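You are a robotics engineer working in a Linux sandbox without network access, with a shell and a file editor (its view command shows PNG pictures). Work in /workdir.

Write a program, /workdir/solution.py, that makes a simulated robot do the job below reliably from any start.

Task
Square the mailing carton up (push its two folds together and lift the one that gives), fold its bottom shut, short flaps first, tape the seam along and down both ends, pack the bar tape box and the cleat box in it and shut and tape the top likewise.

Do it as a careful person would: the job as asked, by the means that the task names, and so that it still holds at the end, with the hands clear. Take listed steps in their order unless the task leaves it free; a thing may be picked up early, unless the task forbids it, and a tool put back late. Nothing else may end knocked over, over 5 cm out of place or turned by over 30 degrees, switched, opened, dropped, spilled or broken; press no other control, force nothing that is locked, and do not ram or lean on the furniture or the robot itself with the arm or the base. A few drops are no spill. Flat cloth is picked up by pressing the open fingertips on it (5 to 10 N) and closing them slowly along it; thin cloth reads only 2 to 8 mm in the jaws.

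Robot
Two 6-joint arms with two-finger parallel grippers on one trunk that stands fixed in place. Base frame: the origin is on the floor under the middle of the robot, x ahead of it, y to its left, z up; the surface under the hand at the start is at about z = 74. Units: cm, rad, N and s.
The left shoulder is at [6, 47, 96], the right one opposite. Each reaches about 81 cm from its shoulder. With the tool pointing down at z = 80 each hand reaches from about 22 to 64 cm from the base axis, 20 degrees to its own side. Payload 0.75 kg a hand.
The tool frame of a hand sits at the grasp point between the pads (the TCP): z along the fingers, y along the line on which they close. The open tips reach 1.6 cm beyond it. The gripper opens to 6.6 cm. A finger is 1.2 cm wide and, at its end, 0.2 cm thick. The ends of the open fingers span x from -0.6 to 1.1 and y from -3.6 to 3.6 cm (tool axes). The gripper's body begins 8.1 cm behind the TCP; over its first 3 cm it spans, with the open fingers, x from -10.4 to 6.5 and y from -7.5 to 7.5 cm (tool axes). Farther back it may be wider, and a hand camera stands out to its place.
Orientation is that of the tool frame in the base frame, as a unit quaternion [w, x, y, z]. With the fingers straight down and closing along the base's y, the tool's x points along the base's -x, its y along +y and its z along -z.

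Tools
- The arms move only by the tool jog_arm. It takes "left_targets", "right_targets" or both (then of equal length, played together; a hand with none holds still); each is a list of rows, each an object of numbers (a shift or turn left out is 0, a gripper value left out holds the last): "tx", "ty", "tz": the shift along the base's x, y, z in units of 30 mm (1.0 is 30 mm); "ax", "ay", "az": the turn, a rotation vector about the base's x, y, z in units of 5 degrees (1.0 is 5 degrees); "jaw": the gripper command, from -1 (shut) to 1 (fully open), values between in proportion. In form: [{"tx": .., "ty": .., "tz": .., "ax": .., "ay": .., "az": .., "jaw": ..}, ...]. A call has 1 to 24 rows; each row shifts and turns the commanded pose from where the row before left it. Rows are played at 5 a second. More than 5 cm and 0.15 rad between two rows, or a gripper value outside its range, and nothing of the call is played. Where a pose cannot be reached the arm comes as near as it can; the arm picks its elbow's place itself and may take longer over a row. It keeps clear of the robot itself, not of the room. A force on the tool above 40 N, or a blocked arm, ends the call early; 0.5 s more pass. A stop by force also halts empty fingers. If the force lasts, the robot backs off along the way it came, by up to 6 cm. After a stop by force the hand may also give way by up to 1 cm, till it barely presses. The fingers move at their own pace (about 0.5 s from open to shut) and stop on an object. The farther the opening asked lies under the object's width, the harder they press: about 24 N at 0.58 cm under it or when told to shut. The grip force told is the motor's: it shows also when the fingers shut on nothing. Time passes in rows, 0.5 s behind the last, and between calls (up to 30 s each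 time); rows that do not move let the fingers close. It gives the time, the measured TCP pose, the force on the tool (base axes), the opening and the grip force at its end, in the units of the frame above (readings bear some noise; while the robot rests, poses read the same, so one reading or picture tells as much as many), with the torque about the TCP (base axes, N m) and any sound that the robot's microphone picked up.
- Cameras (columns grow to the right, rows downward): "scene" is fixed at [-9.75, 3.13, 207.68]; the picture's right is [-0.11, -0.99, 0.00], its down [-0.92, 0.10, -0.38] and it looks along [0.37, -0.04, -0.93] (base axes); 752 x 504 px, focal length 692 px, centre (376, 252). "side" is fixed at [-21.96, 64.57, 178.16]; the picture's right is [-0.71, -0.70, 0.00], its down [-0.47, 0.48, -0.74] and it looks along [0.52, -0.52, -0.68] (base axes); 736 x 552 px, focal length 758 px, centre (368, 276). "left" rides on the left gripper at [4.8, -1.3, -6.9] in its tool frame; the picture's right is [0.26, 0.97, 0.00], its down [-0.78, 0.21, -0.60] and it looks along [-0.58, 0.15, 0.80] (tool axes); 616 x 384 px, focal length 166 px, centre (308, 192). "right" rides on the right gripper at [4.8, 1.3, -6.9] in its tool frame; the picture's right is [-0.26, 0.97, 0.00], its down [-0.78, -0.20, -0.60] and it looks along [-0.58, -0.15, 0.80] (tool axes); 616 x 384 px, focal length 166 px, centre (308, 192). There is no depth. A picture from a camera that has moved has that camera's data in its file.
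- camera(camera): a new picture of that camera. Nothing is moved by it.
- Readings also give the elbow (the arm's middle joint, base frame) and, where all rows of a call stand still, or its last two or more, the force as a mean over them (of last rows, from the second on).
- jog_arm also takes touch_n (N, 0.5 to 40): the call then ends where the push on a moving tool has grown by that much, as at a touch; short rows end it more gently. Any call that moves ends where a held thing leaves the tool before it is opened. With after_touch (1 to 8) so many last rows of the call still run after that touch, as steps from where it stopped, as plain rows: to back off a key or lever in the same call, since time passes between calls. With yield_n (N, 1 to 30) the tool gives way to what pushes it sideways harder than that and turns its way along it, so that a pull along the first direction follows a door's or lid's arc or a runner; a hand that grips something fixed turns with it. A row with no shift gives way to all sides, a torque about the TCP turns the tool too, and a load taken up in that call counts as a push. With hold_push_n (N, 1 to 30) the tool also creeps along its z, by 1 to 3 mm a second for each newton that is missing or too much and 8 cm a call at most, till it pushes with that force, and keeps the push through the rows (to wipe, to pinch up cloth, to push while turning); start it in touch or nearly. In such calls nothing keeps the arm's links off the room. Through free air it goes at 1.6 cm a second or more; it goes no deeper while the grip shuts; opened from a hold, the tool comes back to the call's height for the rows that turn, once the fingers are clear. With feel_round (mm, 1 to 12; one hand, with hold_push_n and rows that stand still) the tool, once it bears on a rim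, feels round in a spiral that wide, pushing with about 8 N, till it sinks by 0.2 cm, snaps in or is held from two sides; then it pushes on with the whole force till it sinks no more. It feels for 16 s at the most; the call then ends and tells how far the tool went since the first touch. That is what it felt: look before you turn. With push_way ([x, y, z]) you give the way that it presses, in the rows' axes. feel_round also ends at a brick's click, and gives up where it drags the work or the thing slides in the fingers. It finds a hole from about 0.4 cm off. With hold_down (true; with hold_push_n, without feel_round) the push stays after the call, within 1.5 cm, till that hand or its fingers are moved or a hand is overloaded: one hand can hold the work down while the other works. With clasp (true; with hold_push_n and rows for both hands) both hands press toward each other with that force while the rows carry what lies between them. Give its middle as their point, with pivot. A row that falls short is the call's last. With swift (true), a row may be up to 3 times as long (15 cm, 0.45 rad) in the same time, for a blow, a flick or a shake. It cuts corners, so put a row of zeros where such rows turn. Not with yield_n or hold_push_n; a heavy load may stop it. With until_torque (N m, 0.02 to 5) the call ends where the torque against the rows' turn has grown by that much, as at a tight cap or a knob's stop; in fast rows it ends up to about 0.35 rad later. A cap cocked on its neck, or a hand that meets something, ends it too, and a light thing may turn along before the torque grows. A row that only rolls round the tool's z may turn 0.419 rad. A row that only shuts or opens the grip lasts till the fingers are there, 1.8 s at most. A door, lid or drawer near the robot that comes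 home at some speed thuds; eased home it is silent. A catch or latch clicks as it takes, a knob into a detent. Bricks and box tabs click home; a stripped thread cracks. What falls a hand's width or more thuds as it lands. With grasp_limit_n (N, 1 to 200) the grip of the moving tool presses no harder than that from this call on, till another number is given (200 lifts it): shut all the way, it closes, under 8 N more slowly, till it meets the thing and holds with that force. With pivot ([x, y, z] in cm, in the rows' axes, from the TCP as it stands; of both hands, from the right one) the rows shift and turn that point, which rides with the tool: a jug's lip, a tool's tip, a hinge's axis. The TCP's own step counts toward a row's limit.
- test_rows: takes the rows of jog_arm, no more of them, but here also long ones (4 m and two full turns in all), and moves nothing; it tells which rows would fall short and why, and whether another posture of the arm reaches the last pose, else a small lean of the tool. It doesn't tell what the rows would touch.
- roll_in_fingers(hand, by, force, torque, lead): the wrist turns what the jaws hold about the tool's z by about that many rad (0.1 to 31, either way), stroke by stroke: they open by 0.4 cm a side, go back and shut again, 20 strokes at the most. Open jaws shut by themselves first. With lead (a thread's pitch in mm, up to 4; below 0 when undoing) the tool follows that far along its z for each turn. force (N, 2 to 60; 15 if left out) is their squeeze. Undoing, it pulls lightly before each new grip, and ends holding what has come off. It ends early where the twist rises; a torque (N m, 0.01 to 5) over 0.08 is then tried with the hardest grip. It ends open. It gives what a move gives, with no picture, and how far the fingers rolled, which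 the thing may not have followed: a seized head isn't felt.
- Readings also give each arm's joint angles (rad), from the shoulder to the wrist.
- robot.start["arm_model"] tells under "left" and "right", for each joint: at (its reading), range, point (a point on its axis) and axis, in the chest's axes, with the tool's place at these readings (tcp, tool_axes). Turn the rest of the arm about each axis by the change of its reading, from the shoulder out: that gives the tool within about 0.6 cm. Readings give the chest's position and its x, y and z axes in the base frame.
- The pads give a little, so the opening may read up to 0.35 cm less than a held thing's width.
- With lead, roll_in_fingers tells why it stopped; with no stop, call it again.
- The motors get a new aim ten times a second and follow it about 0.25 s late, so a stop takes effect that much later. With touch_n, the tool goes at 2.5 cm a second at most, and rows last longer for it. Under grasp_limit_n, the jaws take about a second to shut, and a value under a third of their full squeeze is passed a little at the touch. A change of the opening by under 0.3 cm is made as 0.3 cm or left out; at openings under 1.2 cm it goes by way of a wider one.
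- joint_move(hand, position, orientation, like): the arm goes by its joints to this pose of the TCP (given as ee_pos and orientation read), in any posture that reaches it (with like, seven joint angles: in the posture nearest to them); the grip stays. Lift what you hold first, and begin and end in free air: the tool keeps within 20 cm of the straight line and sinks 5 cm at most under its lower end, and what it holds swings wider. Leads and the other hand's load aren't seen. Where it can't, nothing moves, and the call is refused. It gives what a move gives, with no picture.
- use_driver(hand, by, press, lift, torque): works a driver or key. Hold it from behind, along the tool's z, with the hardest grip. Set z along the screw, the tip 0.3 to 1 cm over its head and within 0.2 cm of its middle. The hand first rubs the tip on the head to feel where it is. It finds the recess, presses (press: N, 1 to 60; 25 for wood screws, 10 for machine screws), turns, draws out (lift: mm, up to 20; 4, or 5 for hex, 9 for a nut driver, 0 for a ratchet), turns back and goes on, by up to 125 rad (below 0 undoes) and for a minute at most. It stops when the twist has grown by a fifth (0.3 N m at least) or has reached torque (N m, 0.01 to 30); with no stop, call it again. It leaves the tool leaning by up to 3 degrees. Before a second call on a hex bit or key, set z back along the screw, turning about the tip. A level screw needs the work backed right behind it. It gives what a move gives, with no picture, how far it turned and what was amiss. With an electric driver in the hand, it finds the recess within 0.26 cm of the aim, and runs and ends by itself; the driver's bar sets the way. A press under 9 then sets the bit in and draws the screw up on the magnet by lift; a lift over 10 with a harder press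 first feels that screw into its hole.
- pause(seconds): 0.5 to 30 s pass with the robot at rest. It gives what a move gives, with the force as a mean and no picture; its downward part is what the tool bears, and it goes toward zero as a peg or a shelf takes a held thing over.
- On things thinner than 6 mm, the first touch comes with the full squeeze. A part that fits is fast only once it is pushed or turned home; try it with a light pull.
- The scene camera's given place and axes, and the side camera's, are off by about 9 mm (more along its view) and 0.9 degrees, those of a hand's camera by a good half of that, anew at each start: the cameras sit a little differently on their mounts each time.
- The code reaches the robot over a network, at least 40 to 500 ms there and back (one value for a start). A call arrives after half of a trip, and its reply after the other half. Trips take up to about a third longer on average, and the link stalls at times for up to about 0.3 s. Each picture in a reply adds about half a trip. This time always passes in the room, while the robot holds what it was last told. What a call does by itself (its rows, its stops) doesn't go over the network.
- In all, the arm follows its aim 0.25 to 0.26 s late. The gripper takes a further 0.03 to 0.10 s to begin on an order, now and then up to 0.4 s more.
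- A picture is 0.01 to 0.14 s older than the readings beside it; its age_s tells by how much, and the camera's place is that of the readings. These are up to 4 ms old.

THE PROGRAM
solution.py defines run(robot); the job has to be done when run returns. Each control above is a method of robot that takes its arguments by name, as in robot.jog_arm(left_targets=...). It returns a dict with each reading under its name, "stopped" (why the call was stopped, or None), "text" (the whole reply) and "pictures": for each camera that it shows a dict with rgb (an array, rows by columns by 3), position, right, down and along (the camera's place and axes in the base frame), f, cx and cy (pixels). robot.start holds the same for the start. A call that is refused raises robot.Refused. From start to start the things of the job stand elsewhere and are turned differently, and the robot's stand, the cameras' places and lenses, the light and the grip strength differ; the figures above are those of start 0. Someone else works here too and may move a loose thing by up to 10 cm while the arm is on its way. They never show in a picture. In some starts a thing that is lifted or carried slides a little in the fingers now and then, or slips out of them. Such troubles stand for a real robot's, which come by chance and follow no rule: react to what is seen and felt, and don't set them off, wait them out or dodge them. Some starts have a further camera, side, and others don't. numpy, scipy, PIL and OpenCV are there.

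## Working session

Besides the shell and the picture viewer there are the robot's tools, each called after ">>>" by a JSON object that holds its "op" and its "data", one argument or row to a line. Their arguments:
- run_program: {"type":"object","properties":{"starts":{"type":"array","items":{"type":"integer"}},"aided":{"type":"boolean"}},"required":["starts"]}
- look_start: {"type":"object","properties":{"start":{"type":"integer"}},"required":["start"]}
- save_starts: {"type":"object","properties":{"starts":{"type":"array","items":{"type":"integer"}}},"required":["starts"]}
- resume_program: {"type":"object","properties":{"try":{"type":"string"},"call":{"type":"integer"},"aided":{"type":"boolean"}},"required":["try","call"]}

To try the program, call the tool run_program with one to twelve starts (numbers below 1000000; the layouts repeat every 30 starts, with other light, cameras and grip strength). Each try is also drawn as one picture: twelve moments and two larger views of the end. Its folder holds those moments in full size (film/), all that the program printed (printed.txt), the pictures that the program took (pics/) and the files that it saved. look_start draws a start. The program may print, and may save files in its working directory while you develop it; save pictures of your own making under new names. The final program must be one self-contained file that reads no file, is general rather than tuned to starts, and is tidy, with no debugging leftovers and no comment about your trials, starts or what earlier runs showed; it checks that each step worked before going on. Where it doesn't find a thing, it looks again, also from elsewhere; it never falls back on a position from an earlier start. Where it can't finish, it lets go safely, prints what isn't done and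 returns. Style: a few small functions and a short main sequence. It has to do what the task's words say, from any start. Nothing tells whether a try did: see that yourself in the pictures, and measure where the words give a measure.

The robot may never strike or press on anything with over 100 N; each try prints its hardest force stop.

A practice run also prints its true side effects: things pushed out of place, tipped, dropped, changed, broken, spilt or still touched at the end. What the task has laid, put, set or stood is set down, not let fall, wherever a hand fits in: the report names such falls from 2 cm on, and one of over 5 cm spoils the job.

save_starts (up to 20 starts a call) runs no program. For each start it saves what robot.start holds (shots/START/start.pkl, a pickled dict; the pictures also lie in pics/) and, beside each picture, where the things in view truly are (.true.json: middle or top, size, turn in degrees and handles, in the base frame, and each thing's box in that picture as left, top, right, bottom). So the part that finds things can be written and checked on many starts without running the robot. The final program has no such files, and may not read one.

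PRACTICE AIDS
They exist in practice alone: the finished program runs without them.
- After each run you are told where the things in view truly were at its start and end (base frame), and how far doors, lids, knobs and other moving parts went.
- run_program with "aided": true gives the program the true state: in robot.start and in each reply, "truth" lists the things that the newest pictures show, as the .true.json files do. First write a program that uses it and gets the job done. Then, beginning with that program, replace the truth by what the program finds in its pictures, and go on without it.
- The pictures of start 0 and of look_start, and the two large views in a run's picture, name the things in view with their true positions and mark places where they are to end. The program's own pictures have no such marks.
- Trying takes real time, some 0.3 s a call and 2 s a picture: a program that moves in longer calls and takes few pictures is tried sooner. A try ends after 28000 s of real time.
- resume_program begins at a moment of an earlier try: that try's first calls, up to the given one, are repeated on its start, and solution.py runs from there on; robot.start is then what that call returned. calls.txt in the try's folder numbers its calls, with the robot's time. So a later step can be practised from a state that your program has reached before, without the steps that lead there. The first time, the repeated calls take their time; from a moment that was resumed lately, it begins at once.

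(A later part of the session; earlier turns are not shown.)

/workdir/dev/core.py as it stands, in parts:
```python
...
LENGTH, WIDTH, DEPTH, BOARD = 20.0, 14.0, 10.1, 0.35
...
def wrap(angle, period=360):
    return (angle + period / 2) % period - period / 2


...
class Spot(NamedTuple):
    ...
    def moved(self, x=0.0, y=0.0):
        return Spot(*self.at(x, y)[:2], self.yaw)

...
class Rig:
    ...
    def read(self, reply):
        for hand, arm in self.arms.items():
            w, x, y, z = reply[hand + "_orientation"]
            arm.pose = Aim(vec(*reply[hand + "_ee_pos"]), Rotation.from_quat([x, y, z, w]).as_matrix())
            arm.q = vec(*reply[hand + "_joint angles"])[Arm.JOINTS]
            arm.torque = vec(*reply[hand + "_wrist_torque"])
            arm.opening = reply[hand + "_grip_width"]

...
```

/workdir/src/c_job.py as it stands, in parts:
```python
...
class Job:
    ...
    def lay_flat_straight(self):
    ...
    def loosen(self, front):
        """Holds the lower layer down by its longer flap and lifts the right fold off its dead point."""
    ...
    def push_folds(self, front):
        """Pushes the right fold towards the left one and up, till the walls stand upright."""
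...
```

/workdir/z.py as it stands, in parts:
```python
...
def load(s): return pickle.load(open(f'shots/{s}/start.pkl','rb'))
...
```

```bash
cd /workdir; cat src/b_eye.py src/c_job.py
```

```text
class Eye:
    def __init__(self, robot):
        self.robot = robot


# ---------------------------------------------------------------- the job

def both(aims):
    """Ways for the two hands from a function of the hand's side, +1 or -1."""
    return {hand: aims(side) for hand, side in SIDES.items()}


def gun_raised(gun, angle):
    """The right hand's aim on the gun's handle, raised by the angle while the nose stays on the table."""
    point = gun.at(*HANDLE[:2], GUN_MIDDLE + 1.1) + gun.way(20 * (1 - cos(angle)), 0, 20 * sin(angle))
    return Aim(point, pointing(gun.yaw + 180, -0.45 * angle))


class Job:
    def __init__(self, robot):
        self.rig = Rig(robot)
        self.eye = Eye(robot)
        self.boxes = {}
        self.carton = self.gun = self.gun_home = self.front = None

    # ---- getting ready

    def survey(self):
        self.rig.fly(**both(lambda side: Aim(vec(12, 20 * side, 104), pointing(-78 * side, 0), OPEN)))
        self.front, self.carton, self.gun, self.boxes = self.eye.survey()
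        self.gun_home = self.gun
        self.flat_place = Spot(max(43.5, self.front + 18.5), -9, -90)
        self.short_place = Spot(40, 0, 90)
        self.long_place = Spot(40, -20, 180)

    def box_grasp(self, name, least_tilt):
        """The most upright grasp across the box that the left arm reaches with ease."""
        box = self.boxes[name]
        heading = wrap(box.yaw + 45, 180) - 45
        for tilt in range(least_tilt, 55, 5):
            grasp = tips(box.at(z=BOXES[name][2] - 1.6), pointing(heading, tilt))
            if self.rig.left.stretch(grasp) < 57:
                break
        return grasp

    def take_box(self, name, least_tilt=0):
        """Lifts a box with the left hand; gives the hand's aim for it as a function of where it is to be."""
        rig = self.rig
        for hover in (11, 5):
            grasp = self.box_grasp(name, least_tilt)
            rig.fly(left=grasp.by(hover * (Z - grasp.R[:, 2]) / 2)._replace(jaws=OPEN))
            self.boxes[name] = self.eye.box(name, self.boxes[name])
        rig.move(1.5, left=self.box_grasp(name, least_tilt))
        opening = rig.grip("left", SHUT, limit=12)
        require(abs(opening - BOXES[name][1]) < 0.7, f"the {name} is not in the hand")
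        box, grasp = self.boxes[name], rig.left.pose
        box = box._replace(yaw=wrap(box.yaw + 45, 180) - 45)
        offset = (turn(Z, -box.yaw) @ (grasp.p - box.at())) * (1, 0, 1)
        rig.shift("left", 8 * Z - 3 * grasp.R[:, 2] * (1, 1, 0))
        return lambda spot, z: Aim(spot.at(*offset) + z * Z, turn(Z, spot.yaw - box.yaw) @ grasp.R)

    def park_box(self, name, place):
        rig = self.rig
        holding = self.take_box(name)
        rig.fly(left=holding(place, 7))
        rig.move(1.5, left=holding(place, 0))
        rig.grip("left", OPEN)
        rig.shift("left", 9 * Z)
        self.boxes[name] = self.eye.box(name, place)

    def clear_table(self):
        self.rig.stand_back()
        for name, place in (("cleat box", Spot(35.5, 27, -90)), ("bar tape box", Spot(52, 27, -90))):
            self.park_box(name, place)
        self.rig.stand_back(["left"])

    # ---- squaring the carton up

    def slide_flat(self, goal):
        """Shifts the flat carton under the right hand's fingertips."""
        R = pointing(45, 0)
        start, end = (tips(Spot(spot.x, spot.y, self.carton.yaw).at(6, 0, 1.0), R, OPEN)
                      for spot in (self.carton, goal))
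        self.rig.fly(right=start.by(5 * Z))
        self.rig.move(1.2, right=[start, start._replace(push=-7 * Z), end._replace(push=-7 * Z), end.by(4 * Z)])
        self.rig.stand_back(["right"])

    def turn_flat(self, goal):
        """Turns the flat carton under a fingertip of each hand."""
        angle = np.clip(goal.yaw - self.carton.yaw, -42, 42)

        def aim(side, share, lift=0.0, push=0):
            heading = 90 + angle * (share - 0.5)
            middle = self.carton.towards(goal, share).at(z=1.0 + lift)
            R = turn(Z, angle * (share - 0.5)) @ pointing(-90 * side, 5)
            return tips(middle + 10 * side * vec(cos(heading), sin(heading), 0), R, SHUT, -push * Z)

        self.rig.fly(**both(lambda side: aim(side, 0, 5)))
        self.rig.move(1.0, **both(lambda side: [aim(side, 0)] + [aim(side, s, push=6) for s in (0, 0.33, 0.67, 1)]
                                  + [aim(side, 1, 4)]))
        self.rig.stand_back()

    def lay_flat_straight(self):
        turning_place = Spot(39, -4, -90)
        for _ in range(8):
            self.carton = self.eye.flat(self.carton)
            if abs(self.carton.yaw + 90) > 7:
                if self.carton.near(turning_place, 3, 180):
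                    self.turn_flat(turning_place)
                else:
                    self.slide_flat(turning_place)
            elif not self.carton.near(self.flat_place, 1.5, 180):
                self.slide_flat(self.flat_place)
            else:
                return
        raise Trouble("the flat carton does not come to its place")

    def loosen(self, front):
        """Holds the lower layer down by its longer flap and lifts the right fold off its dead point."""
        rig = self.rig
        pin_axes, wedge_axes = pointing(front.yaw + 90, 48, 90), pointing(front.yaw + 180, 50, 90)

        def pin(y, z):
            return tips(front.at(0, y, z), pin_axes, OPEN, y=-3.5 * np.sign(pin_axes[2, 1]))

        def wedge(x, z):
            return tips(front.at(x, -10.8, z), wedge_axes, OPEN, y=-3.5 * np.sign(wedge_axes[2, 1]))

        rig.fly(left=[pin(-12, 14), pin(-13.6, 3.5)], right=[wedge(26, 14), wedge(26, 3.5)])
        rig.move(1.0, left=pin(-13.6, 1.8), right=wedge(26, 1.8))
        table = rig.touch("left", -Z, 3.5)[2]
        wedge_height = (rig.touch("right", -Z, 3.5) - wedge(26, 0).p)[2]
        rig.fly(0.8, left=pin(-13.6, 2))
        for y in (-13.4, -13.2, -13, -12.7, -12.4, -12, -11.6, -11.2):
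            aim = pin(y, 0)
            aim.p[2] = rig.left.aim.p[2] + 0.7 * (table + 0.65 - rig.left.pose.p[2])
            rig.move(0.4, left=aim)
        rig.shift("left", front.way(0, 0.3, -1.3), 0.4)
        require(0.12 < rig.left.pose.p[2] - table < 0.7, "the finger is not on the lower flap")
        rig.move(0.7, right=[wedge(x, z + wedge_height) for x, z in ((26, 0), (22.6, 0), (22.1, 1.2), (21.1, 5.2))])
        rig.wait(2)
        rig.move(1.0, right=[wedge(22.3, 1.5), wedge(26, 1.5)])
        rig.fly(left=[rig.left.aim.by(front.way(0, -2, 2)), pin(-12, 14).by(front.way(-5))], right=wedge(27, 10))

    def push_folds(self, front):
        """Pushes the right fold towards the left one and up, till the walls stand upright."""
        rig = self.rig

        def fold(angle, push):
            z, R = BOARD + WIDTH * sin(angle), pointing(front.yaw, np.clip(0.35 * (angle - 20), 0, 20))
            point = front.at(LENGTH / 2 + BOARD + WIDTH * cos(angle) - push, 0, z)
            return tips(point + R[:, 2] * min(2.5, z - 0.7), R, OPEN, x=0.7)

        stop = tips(front.at(-11.5, 0, -0.5), pointing(front.yaw, 42), OPEN, x=0.6)
        rig.fly(left=stop.by(4.5 * Z), right=fold(5, -1.8).by(4 * Z))
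        rig.move(1.0, left=stop, right=fold(5, -1.8))
        rig.move(0.8, right=[fold(5, 2.2), fold(15, 2), fold(30, 1.2), fold(45, 0.3)])
        rig.move(0.8, right=[fold(angle, 0) for angle in (60, 75, 88)])
        rig.move(1.2, right=[fold(65, 0), fold(45, -2), fold(45, -3).by(6 * Z)])

    def overbend_walls(self, front):
        """Bends the corners well past square, so that they spring back to about square."""
        rig, R = self.rig, pointing(front.yaw + 180, 22, 90)

        def fold(angle, out=0.0, up=0.0):
            point = front.at(LENGTH / 2 + BOARD + WIDTH * cos(angle) + out, 0, BOARD + WIDTH * sin(angle) + up)
            return tips(point + 2.7 * R[:, 2], R, OPEN, y=-3.3 * np.sign(R[2, 1]))

        rig.fly(right=fold(46, 2.5, 5))
        rig.move(0.8, right=[fold(40, 1), fold(60, 0, -0.3), fold(75, 0, -0.3), fold(88, 0, -1.2)])
        rig.shift("left", front.way(-16, 0, 9), 3)
        rig.move(0.8, right=[fold(100, 0, -1), fold(115, 0, -0.7), fold(128, 0, -0.7), fold(142, 0, -0.7)])
        rig.wait(2)
        rig.move(1.2, right=[fold(125), fold(108, 0, 0.5), fold(90, 0, 1), fold(72, 2, 5)])

    def square_up(self):
        self.lay_flat_straight()
        front = self.carton.moved(-WIDTH / 2)
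        self.loosen(front)
        self.push_folds(front)
        self.overbend_walls(front)
        self.rig.stand_back()
        self.carton, angle = self.eye.lying(front)
        require(abs(angle - 90) < 15, "the carton is not square")

    def stand_up(self):
        """Takes the lying carton by a bottom flap and stands it on its top flaps."""
        rig, lying = self.rig, self.carton
        R, point = pointing(lying.yaw + 125, 90, -90), lying.at(3, -10.7, WIDTH + 0.4)
        rig.fly(right=[Aim(vec(28, -22, 100), pointing(lying.yaw + 125, 60, -90), OPEN), Aim(point - 6 * R[:, 2], R)])
        rig.move(1.5, right=Aim(point, R))
        require(rig.grip("right", SHUT) > 0.1, "the flap is not in the hand")
        goal = self.short_place._replace(y=-2, yaw=-90)
        edge, middle = lying.at(0, DEPTH / 2 + LONG_FLAP), lying.at(z=WIDTH / 2 + 0.2)
        path = []
        for angle in range(10, 91, 10):
            late = max(0, angle - 40) / 50
            tip = turn(lying.way(-1), angle)
            spin = turn(Z, late * (goal.yaw - lying.yaw)) @ tip
            centre = lying.towards(goal, angle / 90).at(z=(tip @ (middle - edge))[2] + 2 * late)
            path.append(Aim(centre + spin @ (point - middle), spin @ R))
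        rig.move(2.0, right=path)
        rig.shift("right", -2 * Z, 0.7)
        rig.grip("right", 3.3)
        rig.shift("right", 6 * Z)
        rig.stand_back(["right"])
        self.carton = self.eye.standing(goal._replace(yaw=90), "bottom")

    # ---- shutting an end

    def swing(self, end, goal):
        """Carries the carton to a place by one of its upright long flaps."""
        rig = self.rig
        for _ in range(3):
            if self.carton.near(goal, 2.5, 7):
                return

            def aim(spot, lift):
                return Aim(spot.at(-4, WIDTH / 2, RIM[end] + 5.5 + lift), pointing(spot.yaw, 10, 180))

            rig.fly(right=aim(self.carton, 5)._replace(jaws=4.5))
            rig.move(1.5, right=aim(self.carton, 0))
            require(rig.grip("right", SHUT) > 0.1, "the flap is not in the hand")
            rig.move(1.5, right=[aim(self.carton.towards(goal, share), 1.5) for share in np.linspace(0, 1, 7)])
            rig.move(0.7, right=aim(goal, 0))
            rig.grip("right", 3.3)
            rig.shift("right", 5 * Z)
            rig.stand_back(["right"])
            self.carton = self.eye.standing(goal, end)
        raise Trouble("the carton does not come to its place")

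    def fold_short_flaps(self, end):
        """Folds both short flaps in at once and pinches them far past level, so that they stay level."""
        self.swing(end, self.short_place)
        rig, carton = self.rig, self.carton

        def way(*points, jaws=OPEN):
            def aims(side):
                R = turn(carton.way(0, 1), 8 * side) @ pointing(carton.yaw - 90, 15)
                return [tips(carton.at(side * (LENGTH / 2 - inward), -2.5, RIM[end] + z), R, jaws)
                        for inward, z in points]
            return both(aims)

        rig.fly(**way((-6, 10)))
        rig.move(1.0, **way((-6, 4.8), (-1.5, 4.6), (0.8, 3), (1, 0), (1, -3.4)))
        rig.move(rest=3, limit=200, **way((0.7, -3.4), jaws=2.0))
        rig.wait(3)
        rig.move(rest=2, **way((1, -3.4)))
        rig.move(2.0, **way((1, 3), (0, 10)))
        rig.stand_back()
        self.carton = self.eye.standing(carton, end)

    def holding(self, end, x, y, z, push=0):
        """The left hand's aim with its nearer fingertip over the carton."""
        R = pointing(-64, 52)
        return tips(self.carton.at(-x, -y, RIM[end] + 0.25 + z), R, OPEN, -push * Z, y=-3.3 * np.sign(R[0, 1]))

    def fold_long_flaps(self, end):
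        """Folds both long flaps in at once and leaves a left finger on them, across the seam."""
        self.swing(end, self.long_place)
        rig, carton = self.rig, self.carton

        def right(x, y, z):
            return tips(carton.at(-x, y, RIM[end] + 0.25 + z), pointing(carton.yaw - 100, 40), SHUT)

        arc = [(WIDTH / 2 - 5.3 * sin(a) - 0.3 * cos(a), 5.3 * cos(a) - 0.3 * sin(a)) for a in (20, 40, 60)]
        arc.append((2.5, 0.3))
        rig.fly(left=[self.holding(end, -4, 15, 12), self.holding(end, -4, 10, 5.3)],
                right=[right(-4, 11, 12), right(-4, 10, 5.3)])
        rig.move(1.0, left=[self.holding(end, -4, *p) for p in arc], right=[right(-4, *p) for p in arc])
        rig.move(1.0, right=right(-1, 3.5, -1))
        rig.move(1.0, left=[self.holding(end, -5, 1, 0.5), self.holding(end, -5.5, -1.7, 0.3),
                            self.holding(end, -5.5, -1.7, 0, push=13)])
        rig.move(right=[right(-1, 5, 3), right(-2, 12, 12)])
        rig.stand_back(["right"])
        self.carton = self.eye.shut(carton, end)

    # ---- the tape gun

    def take_gun(self):
        """Lifts the gun by its handle, so that it hangs nose down with the handle's end against the hand."""
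        rig = self.rig
        for hover in (12, 5):
            rig.fly(right=gun_raised(self.gun, 0).by(hover * Z)._replace(jaws=OPEN))
            self.gun = self.eye.gun(self.gun)
        rig.move(1.2, right=gun_raised(self.gun, 0))
        require(1.7 < rig.grip("right", SHUT) < 2.7, "the gun is not in the hand")
        raised = gun_raised(self.gun, 45).by(8 * Z)
        seated = raised._replace(R=pointing(self.gun.yaw + 180, -40))
        rig.move(2.0, 4, rest=2, right=[gun_raised(self.gun, angle) for angle in (15, 30, 45)] + [raised, seated])

    def put_gun_back(self):
        rig, home = self.rig, self.gun_home
        rig.fly(2, 4.5, right=gun_raised(home, 45).by(6 * Z))
        rig.move(1.5, 4, rest=2, right=[gun_raised(home, angle).by(0.3 * Z) for angle in (45, 30, 15, 0)])
        rig.grip("right", OPEN)
        rig.shift("right", 10 * Z)
        self.gun = self.eye.gun(home)

    def rolling(self, end, x, z, pitch):
        """The right hand's aim with the roller x beyond the carton's middle and z above its lid."""
        along, across = self.carton.way(-1), self.carton.way(0, -1)
        gun = turn(along, GUN_LEAN) @ np.column_stack([cos(pitch) * Z + sin(pitch) * along,
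                                                       sin(pitch) * Z - cos(pitch) * along, -across])
        roller, axes = self.held_gun
        R = gun @ axes.T
        return Aim(self.carton.at(-x, 0, RIM[end] + 0.25 + z) - R @ roller, R)

    def tape(self, end):
        rig = self.rig

        def roll(*points):
            rig.move(1.0, 3.0, rest=2, right=[self.rolling(end, *point) for point in points])

        self.take_gun()
        self.held_gun = self.eye.held_gun(rig.right.pose)
        rig.fly(2, 4.5, right=[self.rolling(end, 15, -3, 168).by(-18 * Y), self.rolling(end, 15, -5.5, 168)])
        self.held_gun = self.eye.held_gun(rig.right.pose)
        roll((8.0, -5.5, 168))
        roll((8.0, -0.9, 166))
        roll((8.7, 0.6, 165), (7.5, -0.4, 163))
        roll((2, -0.6, 160))
        rig.move(1.5, left=[self.holding(end, -5.5, -1.7, 2), self.holding(end, -1, 5, 2),
                            self.holding(end, -1, 5, 0, push=14)])
        roll((-6, -0.6, 150))
        roll((-9.5, -1.9, 135), (-11.5, -2.1, 128), (-12.5, -1.9, 122))
        roll((-9, 0, 120), (-7, 0, 120))
        roll((-6.5, -5.5, 120))
        roll((-10, -6, 140), (-12, -6, 155))
        roll((-18, -3, 155), (-18, 5, 160))
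        self.put_gun_back()
        rig.stand_back()
        self.carton = self.eye.shut(self.carton, end)

    def shut(self, end):
        self.fold_long_flaps(end)
        self.tape(end)

    # ---- turning over and packing

    def turn_over(self):
        """Clasps the carton between the hands' fingertips and rolls it over."""
        rig, start = self.rig, self.carton._replace(yaw=wrap(self.carton.yaw, 180))
        goal, middle = Spot(40, -8, 0), (RIM["bottom"] + 0.25) / 2

        def way(*points):
            def aim(side, share, lift, gap, push=0):
                spot = start.towards(goal, share)
                R = turn(Z, spot.yaw) @ turn(X, 3 * side) @ turn(Y, 270 - 180 * share) @ pointing(-90 * side, 90)
                point = spot.at(0, side * (WIDTH / 2 + 0.2 + gap), middle + lift)
                return tips(point, R, 2.0, spot.way(0, -side * push))
            return both(lambda side: [aim(side, *point) for point in points])

        rig.fly(**way((0, 14, 8), (0, 3, 3)))
        rig.move(0.8, **way((0, 0.4, 1.5), (0, 0.4, 0), (0, 0.4, 0, 7)))
        rig.move(1.5, **way(*[(share, 6, 0, 7) for share in np.linspace(0, 1, 13)]))
        rig.move(0.8, **way((1, 0.2, 0, 7), (1, 0.2, 0), (1, 1, 3)))
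        rig.move(**way((1, 14, 8)))
        rig.stand_back()
        self.carton = self.eye.standing(goal._replace(yaw=180), "top")

    def pack_box(self, name, floor):
        """Sets a box down across the carton's middle, where the short flaps clear it."""
        rig, height = self.rig, BOXES[name][2]
        held = self.take_box(name)

    def pack(self):
        self.swing("top", self.short_place)


GUN_LEAN = 3


def steps(job):
    return [("survey", job.survey), ("clear", job.clear_table), ("lay", job.lay_flat_straight), ("square", job.square_up), ("stand", job.stand_up),
            ("short1", lambda: job.fold_short_flaps("bottom")), ("long1", lambda: job.fold_long_flaps("bottom")),
            ("tape1", lambda: job.tape("bottom")),
            ("over", job.turn_over), ("pack", job.pack),
            ("short2", lambda: job.fold_short_flaps("top")), ("long2", lambda: job.fold_long_flaps("top")),
            ("tape2", lambda: job.tape("top"))]
```

```bash
cd /workdir; cat dev/wrap.py dev/prep dev/build
```

```text
"development wrapper: logging, checkpoints, truth"
import sys,pickle,traceback,os,cv2,numpy as np,core,time
from core import *
np.set_printoptions(precision=2,suppress=True,linewidth=220,floatmode='maxprec')
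A=np.array
class Proxy:
    def __init__(s,rb): s.rb=rb; s.start=rb.start; s.Refused=rb.Refused; s.n=0; s.truth={}; s.last=rb.start; s.note(rb.start); s.fresh=set()
    def note(s,r):
        s.fresh=set()
        for t in r.get('truth') or []: s.truth[t['name']]=t; s.fresh.add(t['name'])
    def call(s,f,**k):
        r=getattr(s.rb,f)(**k); s.n+=1; s.note(r)
        if f!='camera': s.last=r
        else: s.pic=r['pictures'][k['camera']]; s.cam=k['camera']
        for k in r:
            if 'out of reach' in k: print('SHORT',k[:5],r[k][:110])
        if r.get('stopped'): print('STOP',r['stopped'][:120])
        if r.get('sound'): print('SOUND',r['sound'])
        return r
    def jog_arm(s,**k): return s.call('jog_arm',**k)
    def pause(s,**k): return s.call('pause',**k)
    def camera(s,**k): return s.call('camera',**k)
    def T(s,n): return s.truth.get(n) or s.truth.get('mailing carton '+n)
def state(P):
    c=P.T('mailing carton'); t=''
    for e in('bottom','top'): t+=' '+e[0]+':'+','.join('%.0f'%P.T(f'{w} {e} flap')['now'] if P.T(f'{w} {e} flap') else '?' for w in('left','right','front','back'))
    return f"box {c['centre']} yaw {c['yaw']:.0f} tilt {c['tilt']} wall {(P.T('left wall') or {}).get('now')}{t}" if c else ''
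def gun_frame(P,R):
    g=P.T('red tape gun'); c=A(g['centre']); d=c-g['handles'][0]; d/=np.linalg.norm(d); n=np.cross(d,-R[:,1]); n/=np.linalg.norm(n); e=np.cross(n,d); a=np.arctan2(1.73,9.37)
    G=np.column_stack([d*np.cos(a)-e*np.sin(a),d*np.sin(a)+e*np.cos(a),n]); return c+G@ROLLER,G
class Truth:
    "what Eye tells, from the true state"
    def __init__(s,P): s.P=P
    def cams(s,m,a):
        return {'box':['left'],'gun':['right']}.get(m,['scene'])
    def spot(s,n): t=s.P.T(n); return Spot(*t['centre'][:2],t['yaw'])
    def survey(s): return FRONT.get(int(os.getcwd().split('start')[-1])%30 if 'start' in os.getcwd() else 0,22),s.flat(None),s.gun(None),{n:s.spot(n) for n in BOXES}
    def box(s,n,guess): return s.spot(n)
    def gun(s,guess): return s.spot('red tape gun')
    def flat(s,guess): return s.spot('mailing carton').moved(7)
    def lying(s,guess): return s.spot('mailing carton'),(s.P.T('left wall') if 'mailing carton left wall' in s.P.fresh else s.P.T('right wall'))['now']
    def standing(s,guess,end):
        f=s.P.T('mailing carton'); c=(A(f['centre'])+s.P.T('back wall')['centre'])/2 if {'mailing carton','mailing carton back wall'}<=s.P.fresh else s.P.T('inside')['top']
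        return Spot(c[0],c[1],guess.yaw+wrap(s.P.T('inside')['yaw']-guess.yaw,180))
    shut=standing
    def held_gun(s,pose):
        r,G=gun_frame(s.P,pose.R); t=pose.R.T@G[:,0]
        print('   held: roller',pose.R.T@(r-pose.p),'beta %.0f play %.0f'%(np.degrees(np.arctan2(t[0],t[2])),np.degrees(np.arcsin(t[1]))))
        return pose.R.T@(r-pose.p),pose.R.T@G
FRONT={0: 25.75, 1: 30.5, 2: 25.25, 3: 23.125, 4: 24.75, 5: 27.4375, 6: 26.75, 7: 23.75, 8: 21.0, 9: 26.5, 10: 30.75, 11: 30.0, 12: 6.6875, 13: 30.0, 14: 16.5, 15: 21.0, 16: 28.25, 17: 25.25, 18: 28.5, 19: 31.25, 20: 31.5, 21: 16.5, 22: 23.0, 23: 26.0, 24: 24.0, 25: 29.75, 26: 24.25, 27: 26.5, 28: 24.75, 29: 29.5}
def save_pic(P,name,extra=None):
    d=dict(P.pic); cv2.imwrite(name+'.png',d.pop('rgb')[...,::-1])
    pickle.dump(dict(cam=d,name=P.cam,truth={k:P.truth[k] for k in P.fresh},**(extra or {})),open(name+'.pk','wb'))
class Spy:
    def __init__(s,P,job,mode): s.P,s.job,s.mode,s.real=P,job,mode,job.eye; s.true=Truth(P)
    def __getattr__(s,m):
        def f(*a):
            for c in s.true.cams(m,a):
                s.P.camera(camera=c); save_pic(s.P,'%03d_%s'%(s.P.n,m),dict(args=a,poses={h:tuple(x.pose[:2]) for h,x in s.job.rig.arms.items()}))
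            v=getattr(s.true,m)(*a)
            if m!='held_gun': print('  see',s.P.n,m,rnd(v),state(s.P) if m not in('box','gun') else '')
            return v
        return f
def rnd(v):
    if isinstance(v,dict): return {k:rnd(x) for k,x in v.items()}
    if isinstance(v,(tuple,list)): return tuple(rnd(x) for x in v)
    return round(float(v),1) if np.isscalar(v) and not isinstance(v,str) else v
def run(robot,cfg):
    sys.stdout=open('log.txt','w',buffering=1); P=Proxy(robot); job=Job(P); t0=time.time()
    if 'from' in cfg:
        ck=pickle.load(open(cfg['from'],'rb')); P.n=ck['n']; P.truth=ck['truth']; job.__dict__.update(ck['job']); job.eye.__dict__.update(ck.get('eye',{}))
        for h,a in job.rig.arms.items(): a.__dict__.update(ck['arms'][h])
    eye=job.eye; job.eye=Spy(P,job,cfg.get('eye','truth')); watch=cfg.get('watch','').split(','); move=Rig.move; cur=['']
    def logged(s,*a,**k):
        try: move(s,*a,**k)
        finally:
            fr=[f for f in traceback.extract_stack() if f.filename.endswith('core.py') and f.name not in('fly','shift','grip','move','stand_back','roll','run','<lambda>','touch')]
            w=cur[0] in watch or (fr and fr[-1].name in watch); r=P.last; t=''
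            for h in SIDES:
                if h in k:
                    m=s.arms[h]; t+=f" {h[0].upper()} {np.round(m.pose.p,1)} d{np.round(m.pose.p-m.aim.p,1)} F{np.round(r[h+'_force'])} T{m.torque} w{m.opening}"
            line=f"#{P.n} {fr[-1].name if fr else ''}:{fr[-1].lineno if fr else ''}{t}"; open('moves.txt','a').write(line+'\n')
            if w and not any(f.name in('fly','stand_back') for f in traceback.extract_stack()):
                P.camera(camera='side' if 'side' in P.start.get('pictures',{'side':0}) and cfg.get('cam')!='scene' else 'scene'); save_pic(P,'w%03d'%P.n); print(line)
                if cur[0].startswith('tape') and s.right.opening<3 and 'right' in k:
                    p,G=gun_frame(P,s.right.pose.R); c=Truth(P).standing(job.carton,0); C=turn(Z,c.yaw+180); x=C.T@G[:,0]; t=s.right.pose.R.T@G[:,0]
                    print('      roller',np.round(C.T@(p-c.at(z=RIM['bottom' if cur[0][-1]=='1' else 'top']+.25)),1),'u %.0f lean %.0f beta %.0f play %.0f'%(180-np.degrees(np.arctan2(x[0],-x[2])),np.degrees(np.arcsin(x[1])),np.degrees(np.arctan2(t[0],t[2])),np.degrees(np.arcsin(t[1]))),rnd(c))
                else: print('     ',state(P))
    Rig.move=logged
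    if "x" in cfg: exec(cfg["x"])
    go='from' not in cfg
    try:
        for name,step in steps(job):
            go=go or name==cfg['step']
            if not go: continue
            cur[0]=name
            pickle.dump(dict(n=P.n,truth=P.truth,job={k:v for k,v in job.__dict__.items() if k not in('rig','eye')},eye={k:v for k,v in eye.__dict__.items() if k not in('robot','rig')},arms={h:dict(a.__dict__) for h,a in job.rig.arms.items()}),open(f'ck_{name}.pkl','wb')); open(f'ck_{name}.n','w').write(str(P.n))
            if name==cfg.get('to'): break
            print('==',name,P.n,'t',P.last.get('time_s'),'real %.0f'%(time.time()-t0)); step()
    except Trouble as e:
        print('TROUBLE',cur[0],e,[(f.name,f.lineno) for f in traceback.extract_tb(e.__traceback__)[1:]])
        if hasattr(robot,'dry'): return
        P.camera(camera='scene'); save_pic(P,'trouble'); print(state(P))
    except Exception: traceback.print_exc(file=sys.stdout)
    print('end',P.n,'real %.0f'%(time.time()-t0))
#!/usr/bin/env python3
"prep [from=TRY:step] [to=step] [watch=a,b] [eye=truth|both|real] [x=...]: sets up the dev solution.py"
import sys,json,os,glob,pickle
os.system('/workdir/dev/build'); cfg=dict(a.split('=',1) for a in sys.argv[1:])
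if 'from' in cfg:
    t,s=cfg['from'].split(':'); f=glob.glob(f'/workdir/runs/{t}*/ck_{s}.pkl')[0]; cfg['from']=f; cfg['step']=s
    print('resume',f.split('/')[-2],'call',int(open(f[:-4]+'.n').read()))
open('/workdir/solution.py','w').write(f"import sys; sys.path.insert(0,'/workdir/dev')\nimport wrap\ndef run(robot): wrap.run(robot,{cfg!r})\n")
#!/bin/sh
cd /workdir; cat src/a_base.py src/b_eye.py src/c_job.py > dev/core.py
```

```bash
cd /workdir; d=$(dev/last); echo $d; cat $d/log.txt; grep -n "push_folds\|overbend\|loosen" $d/moves.txt | cut -c1-260; ls $d; dev/prep from=053:square to=stand watch=overbend_walls,push_folds "x=job.flat_place=Spot(49,-9,-90)"
```

```text
/workdir/runs/055_start1
== square 28 t 53.0 real 0
  see 29 flat (49.1, -21.4, -55.0) box [45.1, -15.7, 74.2] yaw -55 tilt 0 wall 2.0 b:0,?,0,0 t:0,-0,0,0
  see 34 flat (40.6, -5.4, -56.0) box [36.7, 0.4, 74.2] yaw -56 tilt 0 wall 2.0 b:0,?,0,0 t:0,-0,0,0
  see 38 flat (39.3, -4.1, -91.0) box [39.4, 2.9, 74.2] yaw -91 tilt 0 wall 2.0 b:0,?,0,0 t:0,-0,0,0
  see 42 flat (47.7, -8.0, -83.0) box [46.8, -1.1, 74.2] yaw -83 tilt 0 wall 2.0 b:0,?,0,0 t:0,-0,0,0
  see 46 flat (48.2, -8.9, -84.0) box [47.5, -1.9, 74.2] yaw -84 tilt 0 wall 2.0 b:0,?,0,0 t:0,-0,0,0
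  see 89 lying ((39.3, -50.7, -95.0), 77.5) box [39.3, -50.7, 86.8] yaw -95 tilt 76 wall 77.5 b:0,1,1,-1 t:-0,0,1,0
== stand 89 t 200.9 real 154
TROUBLE stand a way is out of the arm's reach [('stand_up', 498), ('fly', 277), ('logged', 75), ('move', 241), ('rows', 183), ('require', 32)]
13:#47 loosen:437 L [35.1 -2.7 80.4] d[-0.1  0.5 -0.8] F[ 1. -2.  3.] T[0.1  0.04 0.02] w6.6 R [ 39.2 -28.   80.9] d[-0.2 -0.2 -0.3] F[-1. -1.  4.] T[0.02 0.13 0.07] w6.6
14:#48 loosen:438 L [35.2 -3.2 79.3] d[ 0.1  0.1 -0.1] F[-2. 11.  3.] T[-0.04  0.02 -0.08] w6.6 R [ 39.3 -27.8  79.5] d[-0.  0. -0.] F[-5. -1.  3.] T[0.08 0.13 0.  ] w6.6
15:#49 loosen:439 L [35.2 -3.1 79. ] d[ 0.1  0.1 -0.1] F[-3. 10.  4.] T[0.13 0.01 0.07] w6.6
16:#50 loosen:439 L [35.2 -3.2 78.7] d[-0.  -0.1  0. ] F[-2.  9.  4.] T[0.13 0.05 0.07] w6.6
17:#51 loosen:439 L [35.2 -3.3 78.5] d[ 0.  -0.2  0.1] F[-1.  6.  4.] T[0.09 0.04 0.08] w6.6
18:#52 loosen:439 L [35.2 -3.2 78.2] d[-0.  -0.1  0.1] F[-1.  7.  4.] T[0.06 0.08 0.05] w6.6
19:#53 loosen:439 L [35.2 -3.3 78.1] d[-0.  -0.1  0.3] F[-4. 12.  7.] T[ 0.13  0.22 -0.11] w6.56
20:#54 loosen:439 L [35.1 -3.3 78.1] d[-0.  -0.2  0.6] F[-4. 14. 11.] T[ 0.18  0.32 -0.17] w6.56
21:#55 loosen:440 R [ 39.4 -27.8  79.1] d[0.  0.1 0. ] F[-2. -1.  4.] T[0.04 0.18 0.05] w6.6
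22:#56 loosen:440 R [ 39.3 -27.8  78.8] d[-0.1  0.  -0. ] F[-4. -1.  4.] T[0.07 0.13 0.03] w6.6
23:#57 loosen:440 R [ 39.3 -27.8  78.6] d[-0.1  0.   0. ] F[-5. -1.  4.] T[0.03 0.14 0.05] w6.6
24:#58 loosen:440 R [ 39.2 -27.8  78.2] d[-0.2  0.   0. ] F[-4. -0.  5.] T[0.01 0.13 0.07] w6.6
25:#59 loosen:440 R [ 39.2 -27.8  77.9] d[-0.1  0.  -0.1] F[-5. -1.  4.] T[0.08 0.12 0.03] w6.6
26:#60 loosen:440 R [ 39.3 -27.8  77.8] d[-0.1  0.   0.2] F[-8. -4.  8.] T[-0.27  0.15 -0.1 ] w6.56
27:#61 loosen:440 R [ 39.3 -27.8  77.8] d[-0.1 -0.   0.4] F[-8. -4. 14.] T[-0.42  0.18 -0.1 ] w6.5
28:#62 loosen:440 R [ 39.3 -27.8  77.7] d[-0.1 -0.1  0.7] F[-11.  -7.  20.] T[-0.67  0.23 -0.17] w6.44
29:#63 loosen:441 L [35.  -3.1 79. ] d[-0.2  0.1 -0.6] F[  4. -13.  -5.] T[0.04 0.03 0.05] w6.6
30:#64 loosen:445 L [35.4 -3.4 79.3] d[ 0.1 -0.2  0.5] F[-3. 11.  3.] T[-0.04  0.08  0.15] w6.6
31:#65 loosen:445 L [35.5 -3.5 78.9] d[ 0.  -0.3  0.5] F[-4.  8.  3.] T[0.09 0.04 0.07] w6.6
32:#66 loosen:445 L [35.8 -3.4 78.9] d[ 0.1 -0.3  0.7] F[-4.  8.  2.] T[0.05 0.05 0.1 ] w6.6
33:#67 loosen:445 L [36.1 -3.3 78.6] d[ 0.1 -0.2  0.5] F[-4. 10.  4.] T[0.07 0.07 0.13] w6.6
34:#68 loosen:445 L [36.4 -3.3 78.6] d[ 0.1 -0.2  0.4] F[-4. 11.  4.] T[-0.03  0.03  0.15] w6.6
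35:#69 loosen:445 L [36.8 -3.2 78.6] d[ 0.1 -0.1  0.4] F[-3. 10.  2.] T[-0.05  0.06  0.16] w6.6
36:#70 loosen:445 L [37.2 -3.1 78.7] d[ 0.  -0.1  0.4] F[-5. 10.  3.] T[-0.04  0.03  0.13] w6.6
37:#71 loosen:445 L [37.4 -3.2 78.7] d[-0.1 -0.3  0.4] F[-4. 12.  3.] T[-0.01  0.02  0.14] w6.6
38:#72 loosen:446 L [37.8 -3.5 78.4] d[-0.  -0.6  1.4] F[-4.  9. 10.] T[0.2  0.27 0.04] w6.56
39:#73 loosen:448 R [ 38.9 -23.6  82.4] d[ 0.1 -0.6 -0.5] F[ 4. -1. -8.] T[-0.06 -0.19 -0.07] w6.6
40:#75 loosen:450 R [ 39.3 -27.9  79.2] d[-0.1 -0.  -0. ] F[ 3.  1. -2.] T[-0.1   0.01 -0.21] w6.6
41:#76 loosen:451 L [36.4  1.4 92. ] d[ 0.2 -0.6  0.3] F[  3. -11.  -2.] T[-0.1  -0.06 -0.02] w6.6 R [ 39.4 -28.9  87.6] d[-0.  -0.1 -0.1] F[-0.  2. -5.] T[-0.04 -0.16 -0.06] w6.6
42:#77 push_folds:463 L [45.9 10.3 80.1] d[-0.3  0.1  0.5] F[ 1. -0.  3.] T[ 0.04  0.07 -0.04] w6.6 R [ 50.2 -28.7  80. ] d[-0.1 -0.2 -0.2] F[-6. -3.  2.] T[0.04 0.05 0.07] w6.6
43:#78 push_folds:464 L [46.3 10.4 75.4] d[0.  0.2 0.4] F[-8.  8. 10.] T[ 0.13 -0.14  0.16] w6.56 R [ 50.1 -28.5  76.3] d[-0.2  0.   0. ] F[-1.  1.  3.] T[-0.07  0.02 -0.08] w6.6
44:#79 push_folds:465 R [ 50.3 -24.5  82.8] d[ 0.7 -1.9 -0.6] F[ 1. -6. -3.] T[0.12 0.02 0.3 ] w6.6
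45:#80 push_folds:466 R [ 50.  -15.   88.8] d[ 1.2 -1.4  1.1] F[-10. -13.  10.] T[0.18 0.43 0.4 ] w6.6
46:#81 push_folds:467 R [ 50.  -25.6  89. ] d[-0.   0.2 -0.5] F[ 1.  1. -4.] T[ 0.   -0.09 -0.07] w6.6
47:#82 overbend_walls:477 R [ 49.6 -20.8  89.1] d[ 0.1  0.1 -0.5] F[10.  5. -2.] T[-0.07  0.09 -0.01] w6.6
48:#83 overbend_walls:478 R [ 50.6 -10.8  90.9] d[ 2.3 -1.6  3.5] F[ -6. -11.  22.] T[-0.83  0.18  0.08] w6.56
49:#84 overbend_walls:479 L [44.6 26.  84.2] d[ 0.  -0.1  0.1] F[ 7. -2. -5.] T[-0.04 -0.01  0.18] w6.6
50:#85 overbend_walls:480 R [49.3  1.5 87.2] d[ 2.3 -0.7  4.7] F[-12. -17.  24.] T[-0.71  0.12  0.  ] w6.56
51:#87 overbend_walls:482 R [ 48.9 -15.   92.8] d[ 0.   0.  -0.1] F[10.  7. -2.] T[ 0.04 -0.15 -0.11] w6.6
029_flat.pk
029_flat.png
034_flat.pk
034_flat.png
038_flat.pk
038_flat.png
042_flat.pk
042_flat.png
046_flat.pk
046_flat.png
089_lying.pk
089_lying.png
calls.txt
ck_square.n
ck_square.pkl
ck_stand.n
ck_stand.pkl
film
film.png
log.txt
moves.txt
pics
printed.txt
solution.py
resume 053_start1 call 28
```

```bash
cd /workdir; python3 - <<'E'
import re
s=open('dev/wrap.py').read()
s=s.replace("""        for h,a in job.rig.arms.items(): a.__dict__.update(ck['arms'][h])
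""","""        if 'call' in cfg: P.n=int(cfg['call'])
        else:
            for h,a in job.rig.arms.items(): a.__dict__.update(ck['arms'][h])
        cfg['step']=cfg.get('at',cfg['step'])
""")
open('dev/wrap.py','w').write(s)
s=open('src/c_job.py').read()
s=s.replace("""("square", job.square_up), ("stand", job.stand_up),""","""
            ("loosen", lambda: job.loosen(job.carton.moved(-7))), ("push", lambda: job.push_folds(job.carton.moved(-7))),
            ("bend", job.square_up), ("stand", job.stand_up),""")
s=s.replace("""        self.lay_flat_straight()
        front = self.carton.moved(-WIDTH / 2)
        self.loosen(front)
        self.push_folds(front)
""","""        front = self.carton.moved(-WIDTH / 2)
""")
open('src/c_job.py','w').write(s)
E
dev/prep from=055:square at=push call=76 to=stand watch=overbend_walls,push_folds "x=job.carton=Spot(48.2,-8.9,-84)"; python3 -c "
import pickle;print(list(pickle.load(open('shots/1/start.pkl','rb'))['pictures']))"
```

```text
resume 055_start1 call 28
['scene', 'right', 'left', 'side']
```

>>> {"op": "resume_program", "data": {
  "try": "055_start1",
  "call": 76,
  "aided": true
}}

```text
start 1: the program ran to its end; ended at 205 s after 21 calls; force stops 0; side effects: mail carton right is still touched; picture: runs/056_start1/film.png
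truly, at the start (base frame, cm): mailing carton middle [45.1, -15.7, 74.2], turned -55.0 degrees; bar tape box middle [57.0, 7.0, 76.5], turned -90.0 degrees; mailing carton inside top [41.4, -18.3, 81.3], turned -55.0 degrees; cleat box middle [42.5, 4.6, 75.5], turned -46.0 degrees; mailing carton back bottom flap middle [46.1, -32.2, 75.1], turned to 0.0 degrees (shut 90.0, open 0.0); mailing carton back wall middle [53.2, -27.2, 75.1], turned to 178.0 degrees (shut 90.0, open 0.0); mailing carton front bottom flap middle [38.0, -20.7, 74.2], turned to 0.0 degrees (shut 90.0, open 0.0); mailing carton left bottom flap middle [36.6, -18.0, 74.8], turned to 0.0 degrees (shut 90.0, open 0.0); mailing carton left wall middle [43.3, -13.3, 74.8], turned to 2.0 degrees (shut 90.0, open 0.0); mailing carton back top flap middle [60.2, -22.2, 75.1], turned to 0.0 degrees (shut 90.0, open 0.0); red tape gun middle [53.7, -53.2, 76.9], turned 15.0 degrees; mailing carton front top flap middle [52.1, -10.8, 74.2], turned to 0.0 degrees (shut 90.0, open 0.0); mailing carton left top flap middle [50.1, -8.5, 74.8], turned to 0.0 degrees (shut 90.0, open 0.0)
truly, at the end (base frame, cm): mailing carton middle [38.9, -50.6, 86.6], turned -95.0 degrees; bar tape box middle [52.6, 27.1, 76.5], turned -89.0 degrees; mailing carton inside top [31.7, -46.2, 87.7], turned -95.0 degrees; cleat box middle [35.4, 27.0, 75.5], turned -89.0 degrees; mailing carton right wall middle [35.5, -48.0, 99.5], turned to 78.2 degrees (shut 90.0, open 0.0); mailing carton back wall middle [32.6, -39.3, 92.9], turned to 101.8 degrees (shut 90.0, open 0.0); mailing carton right bottom flap middle [28.1, -51.4, 98.1], turned to 1.2 degrees (shut 90.0, open 0.0); mailing carton back bottom flap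 middle [24.8, -42.8, 91.6], turned to -1.2 degrees (shut 90.0, open 0.0); mailing carton right top flap middle [42.9, -44.5, 100.7], turned to 0.0 degrees (shut 90.0, open 0.0); mailing carton back top flap middle [40.4, -35.7, 94.2], turned to 0.0 degrees (shut 90.0, open 0.0); mailing carton front bottom flap middle [31.1, -54.1, 85.3], turned to 1.0 degrees (shut 90.0, open 0.0); mailing carton front top flap middle [46.6, -46.9, 88.0], turned to 1.3 degrees (shut 90.0, open 0.0); mailing carton left wall middle [36.0, -41.9, 80.0], turned to 78.2 degrees (shut 90.0, open 0.0); mailing carton left bottom flap middle [28.6, -45.3, 78.8], turned to 0.4 degrees (shut 90.0, open 0.0); mailing carton left top flap middle [43.4, -38.5, 81.3], turned to -0.0 degrees (shut 90.0, open 0.0); red tape gun middle [53.7, -53.2, 76.9], turned 15.0 degrees
truly, parts that move: mailing carton back bottom flap turns from 90 (shut) to 0 (open) degrees: 0 at the start, -1.3 to 0 on the way, -1.2 at the end; mailing carton back wall turns from 90 (shut) to 0 (open) degrees: 178 at the start, 45 to 178 on the way, 101.8 at the end; mailing carton front bottom flap turns from 90 (shut) to 0 (open) degrees: 0 at the start, -1 to 1 on the way, 1 at the end; mailing carton left bottom flap turns from 90 (shut) to 0 (open) degrees: 0 at the start, 0 to 0.4 on the way, 0.4 at the end; mailing carton left wall turns from 90 (shut) to 0 (open) degrees: 2 at the start, 2 to 135 on the way, 78.2 at the end; mailing carton back top flap turns from 90 (shut) to 0 (open) degrees: 0 at the start, 0 to 0 on the way, 0 at the end; mailing carton front top flap turns from 90 (shut) to 0 (open) degrees: 0 at the start, 0 to 1.6 on the way, 1.3 at the end; mailing carton left top flap turns from 90 (shut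) to 0 (open) degrees: 0 at the start, 0 to 0 on the way, -0 at the end
```

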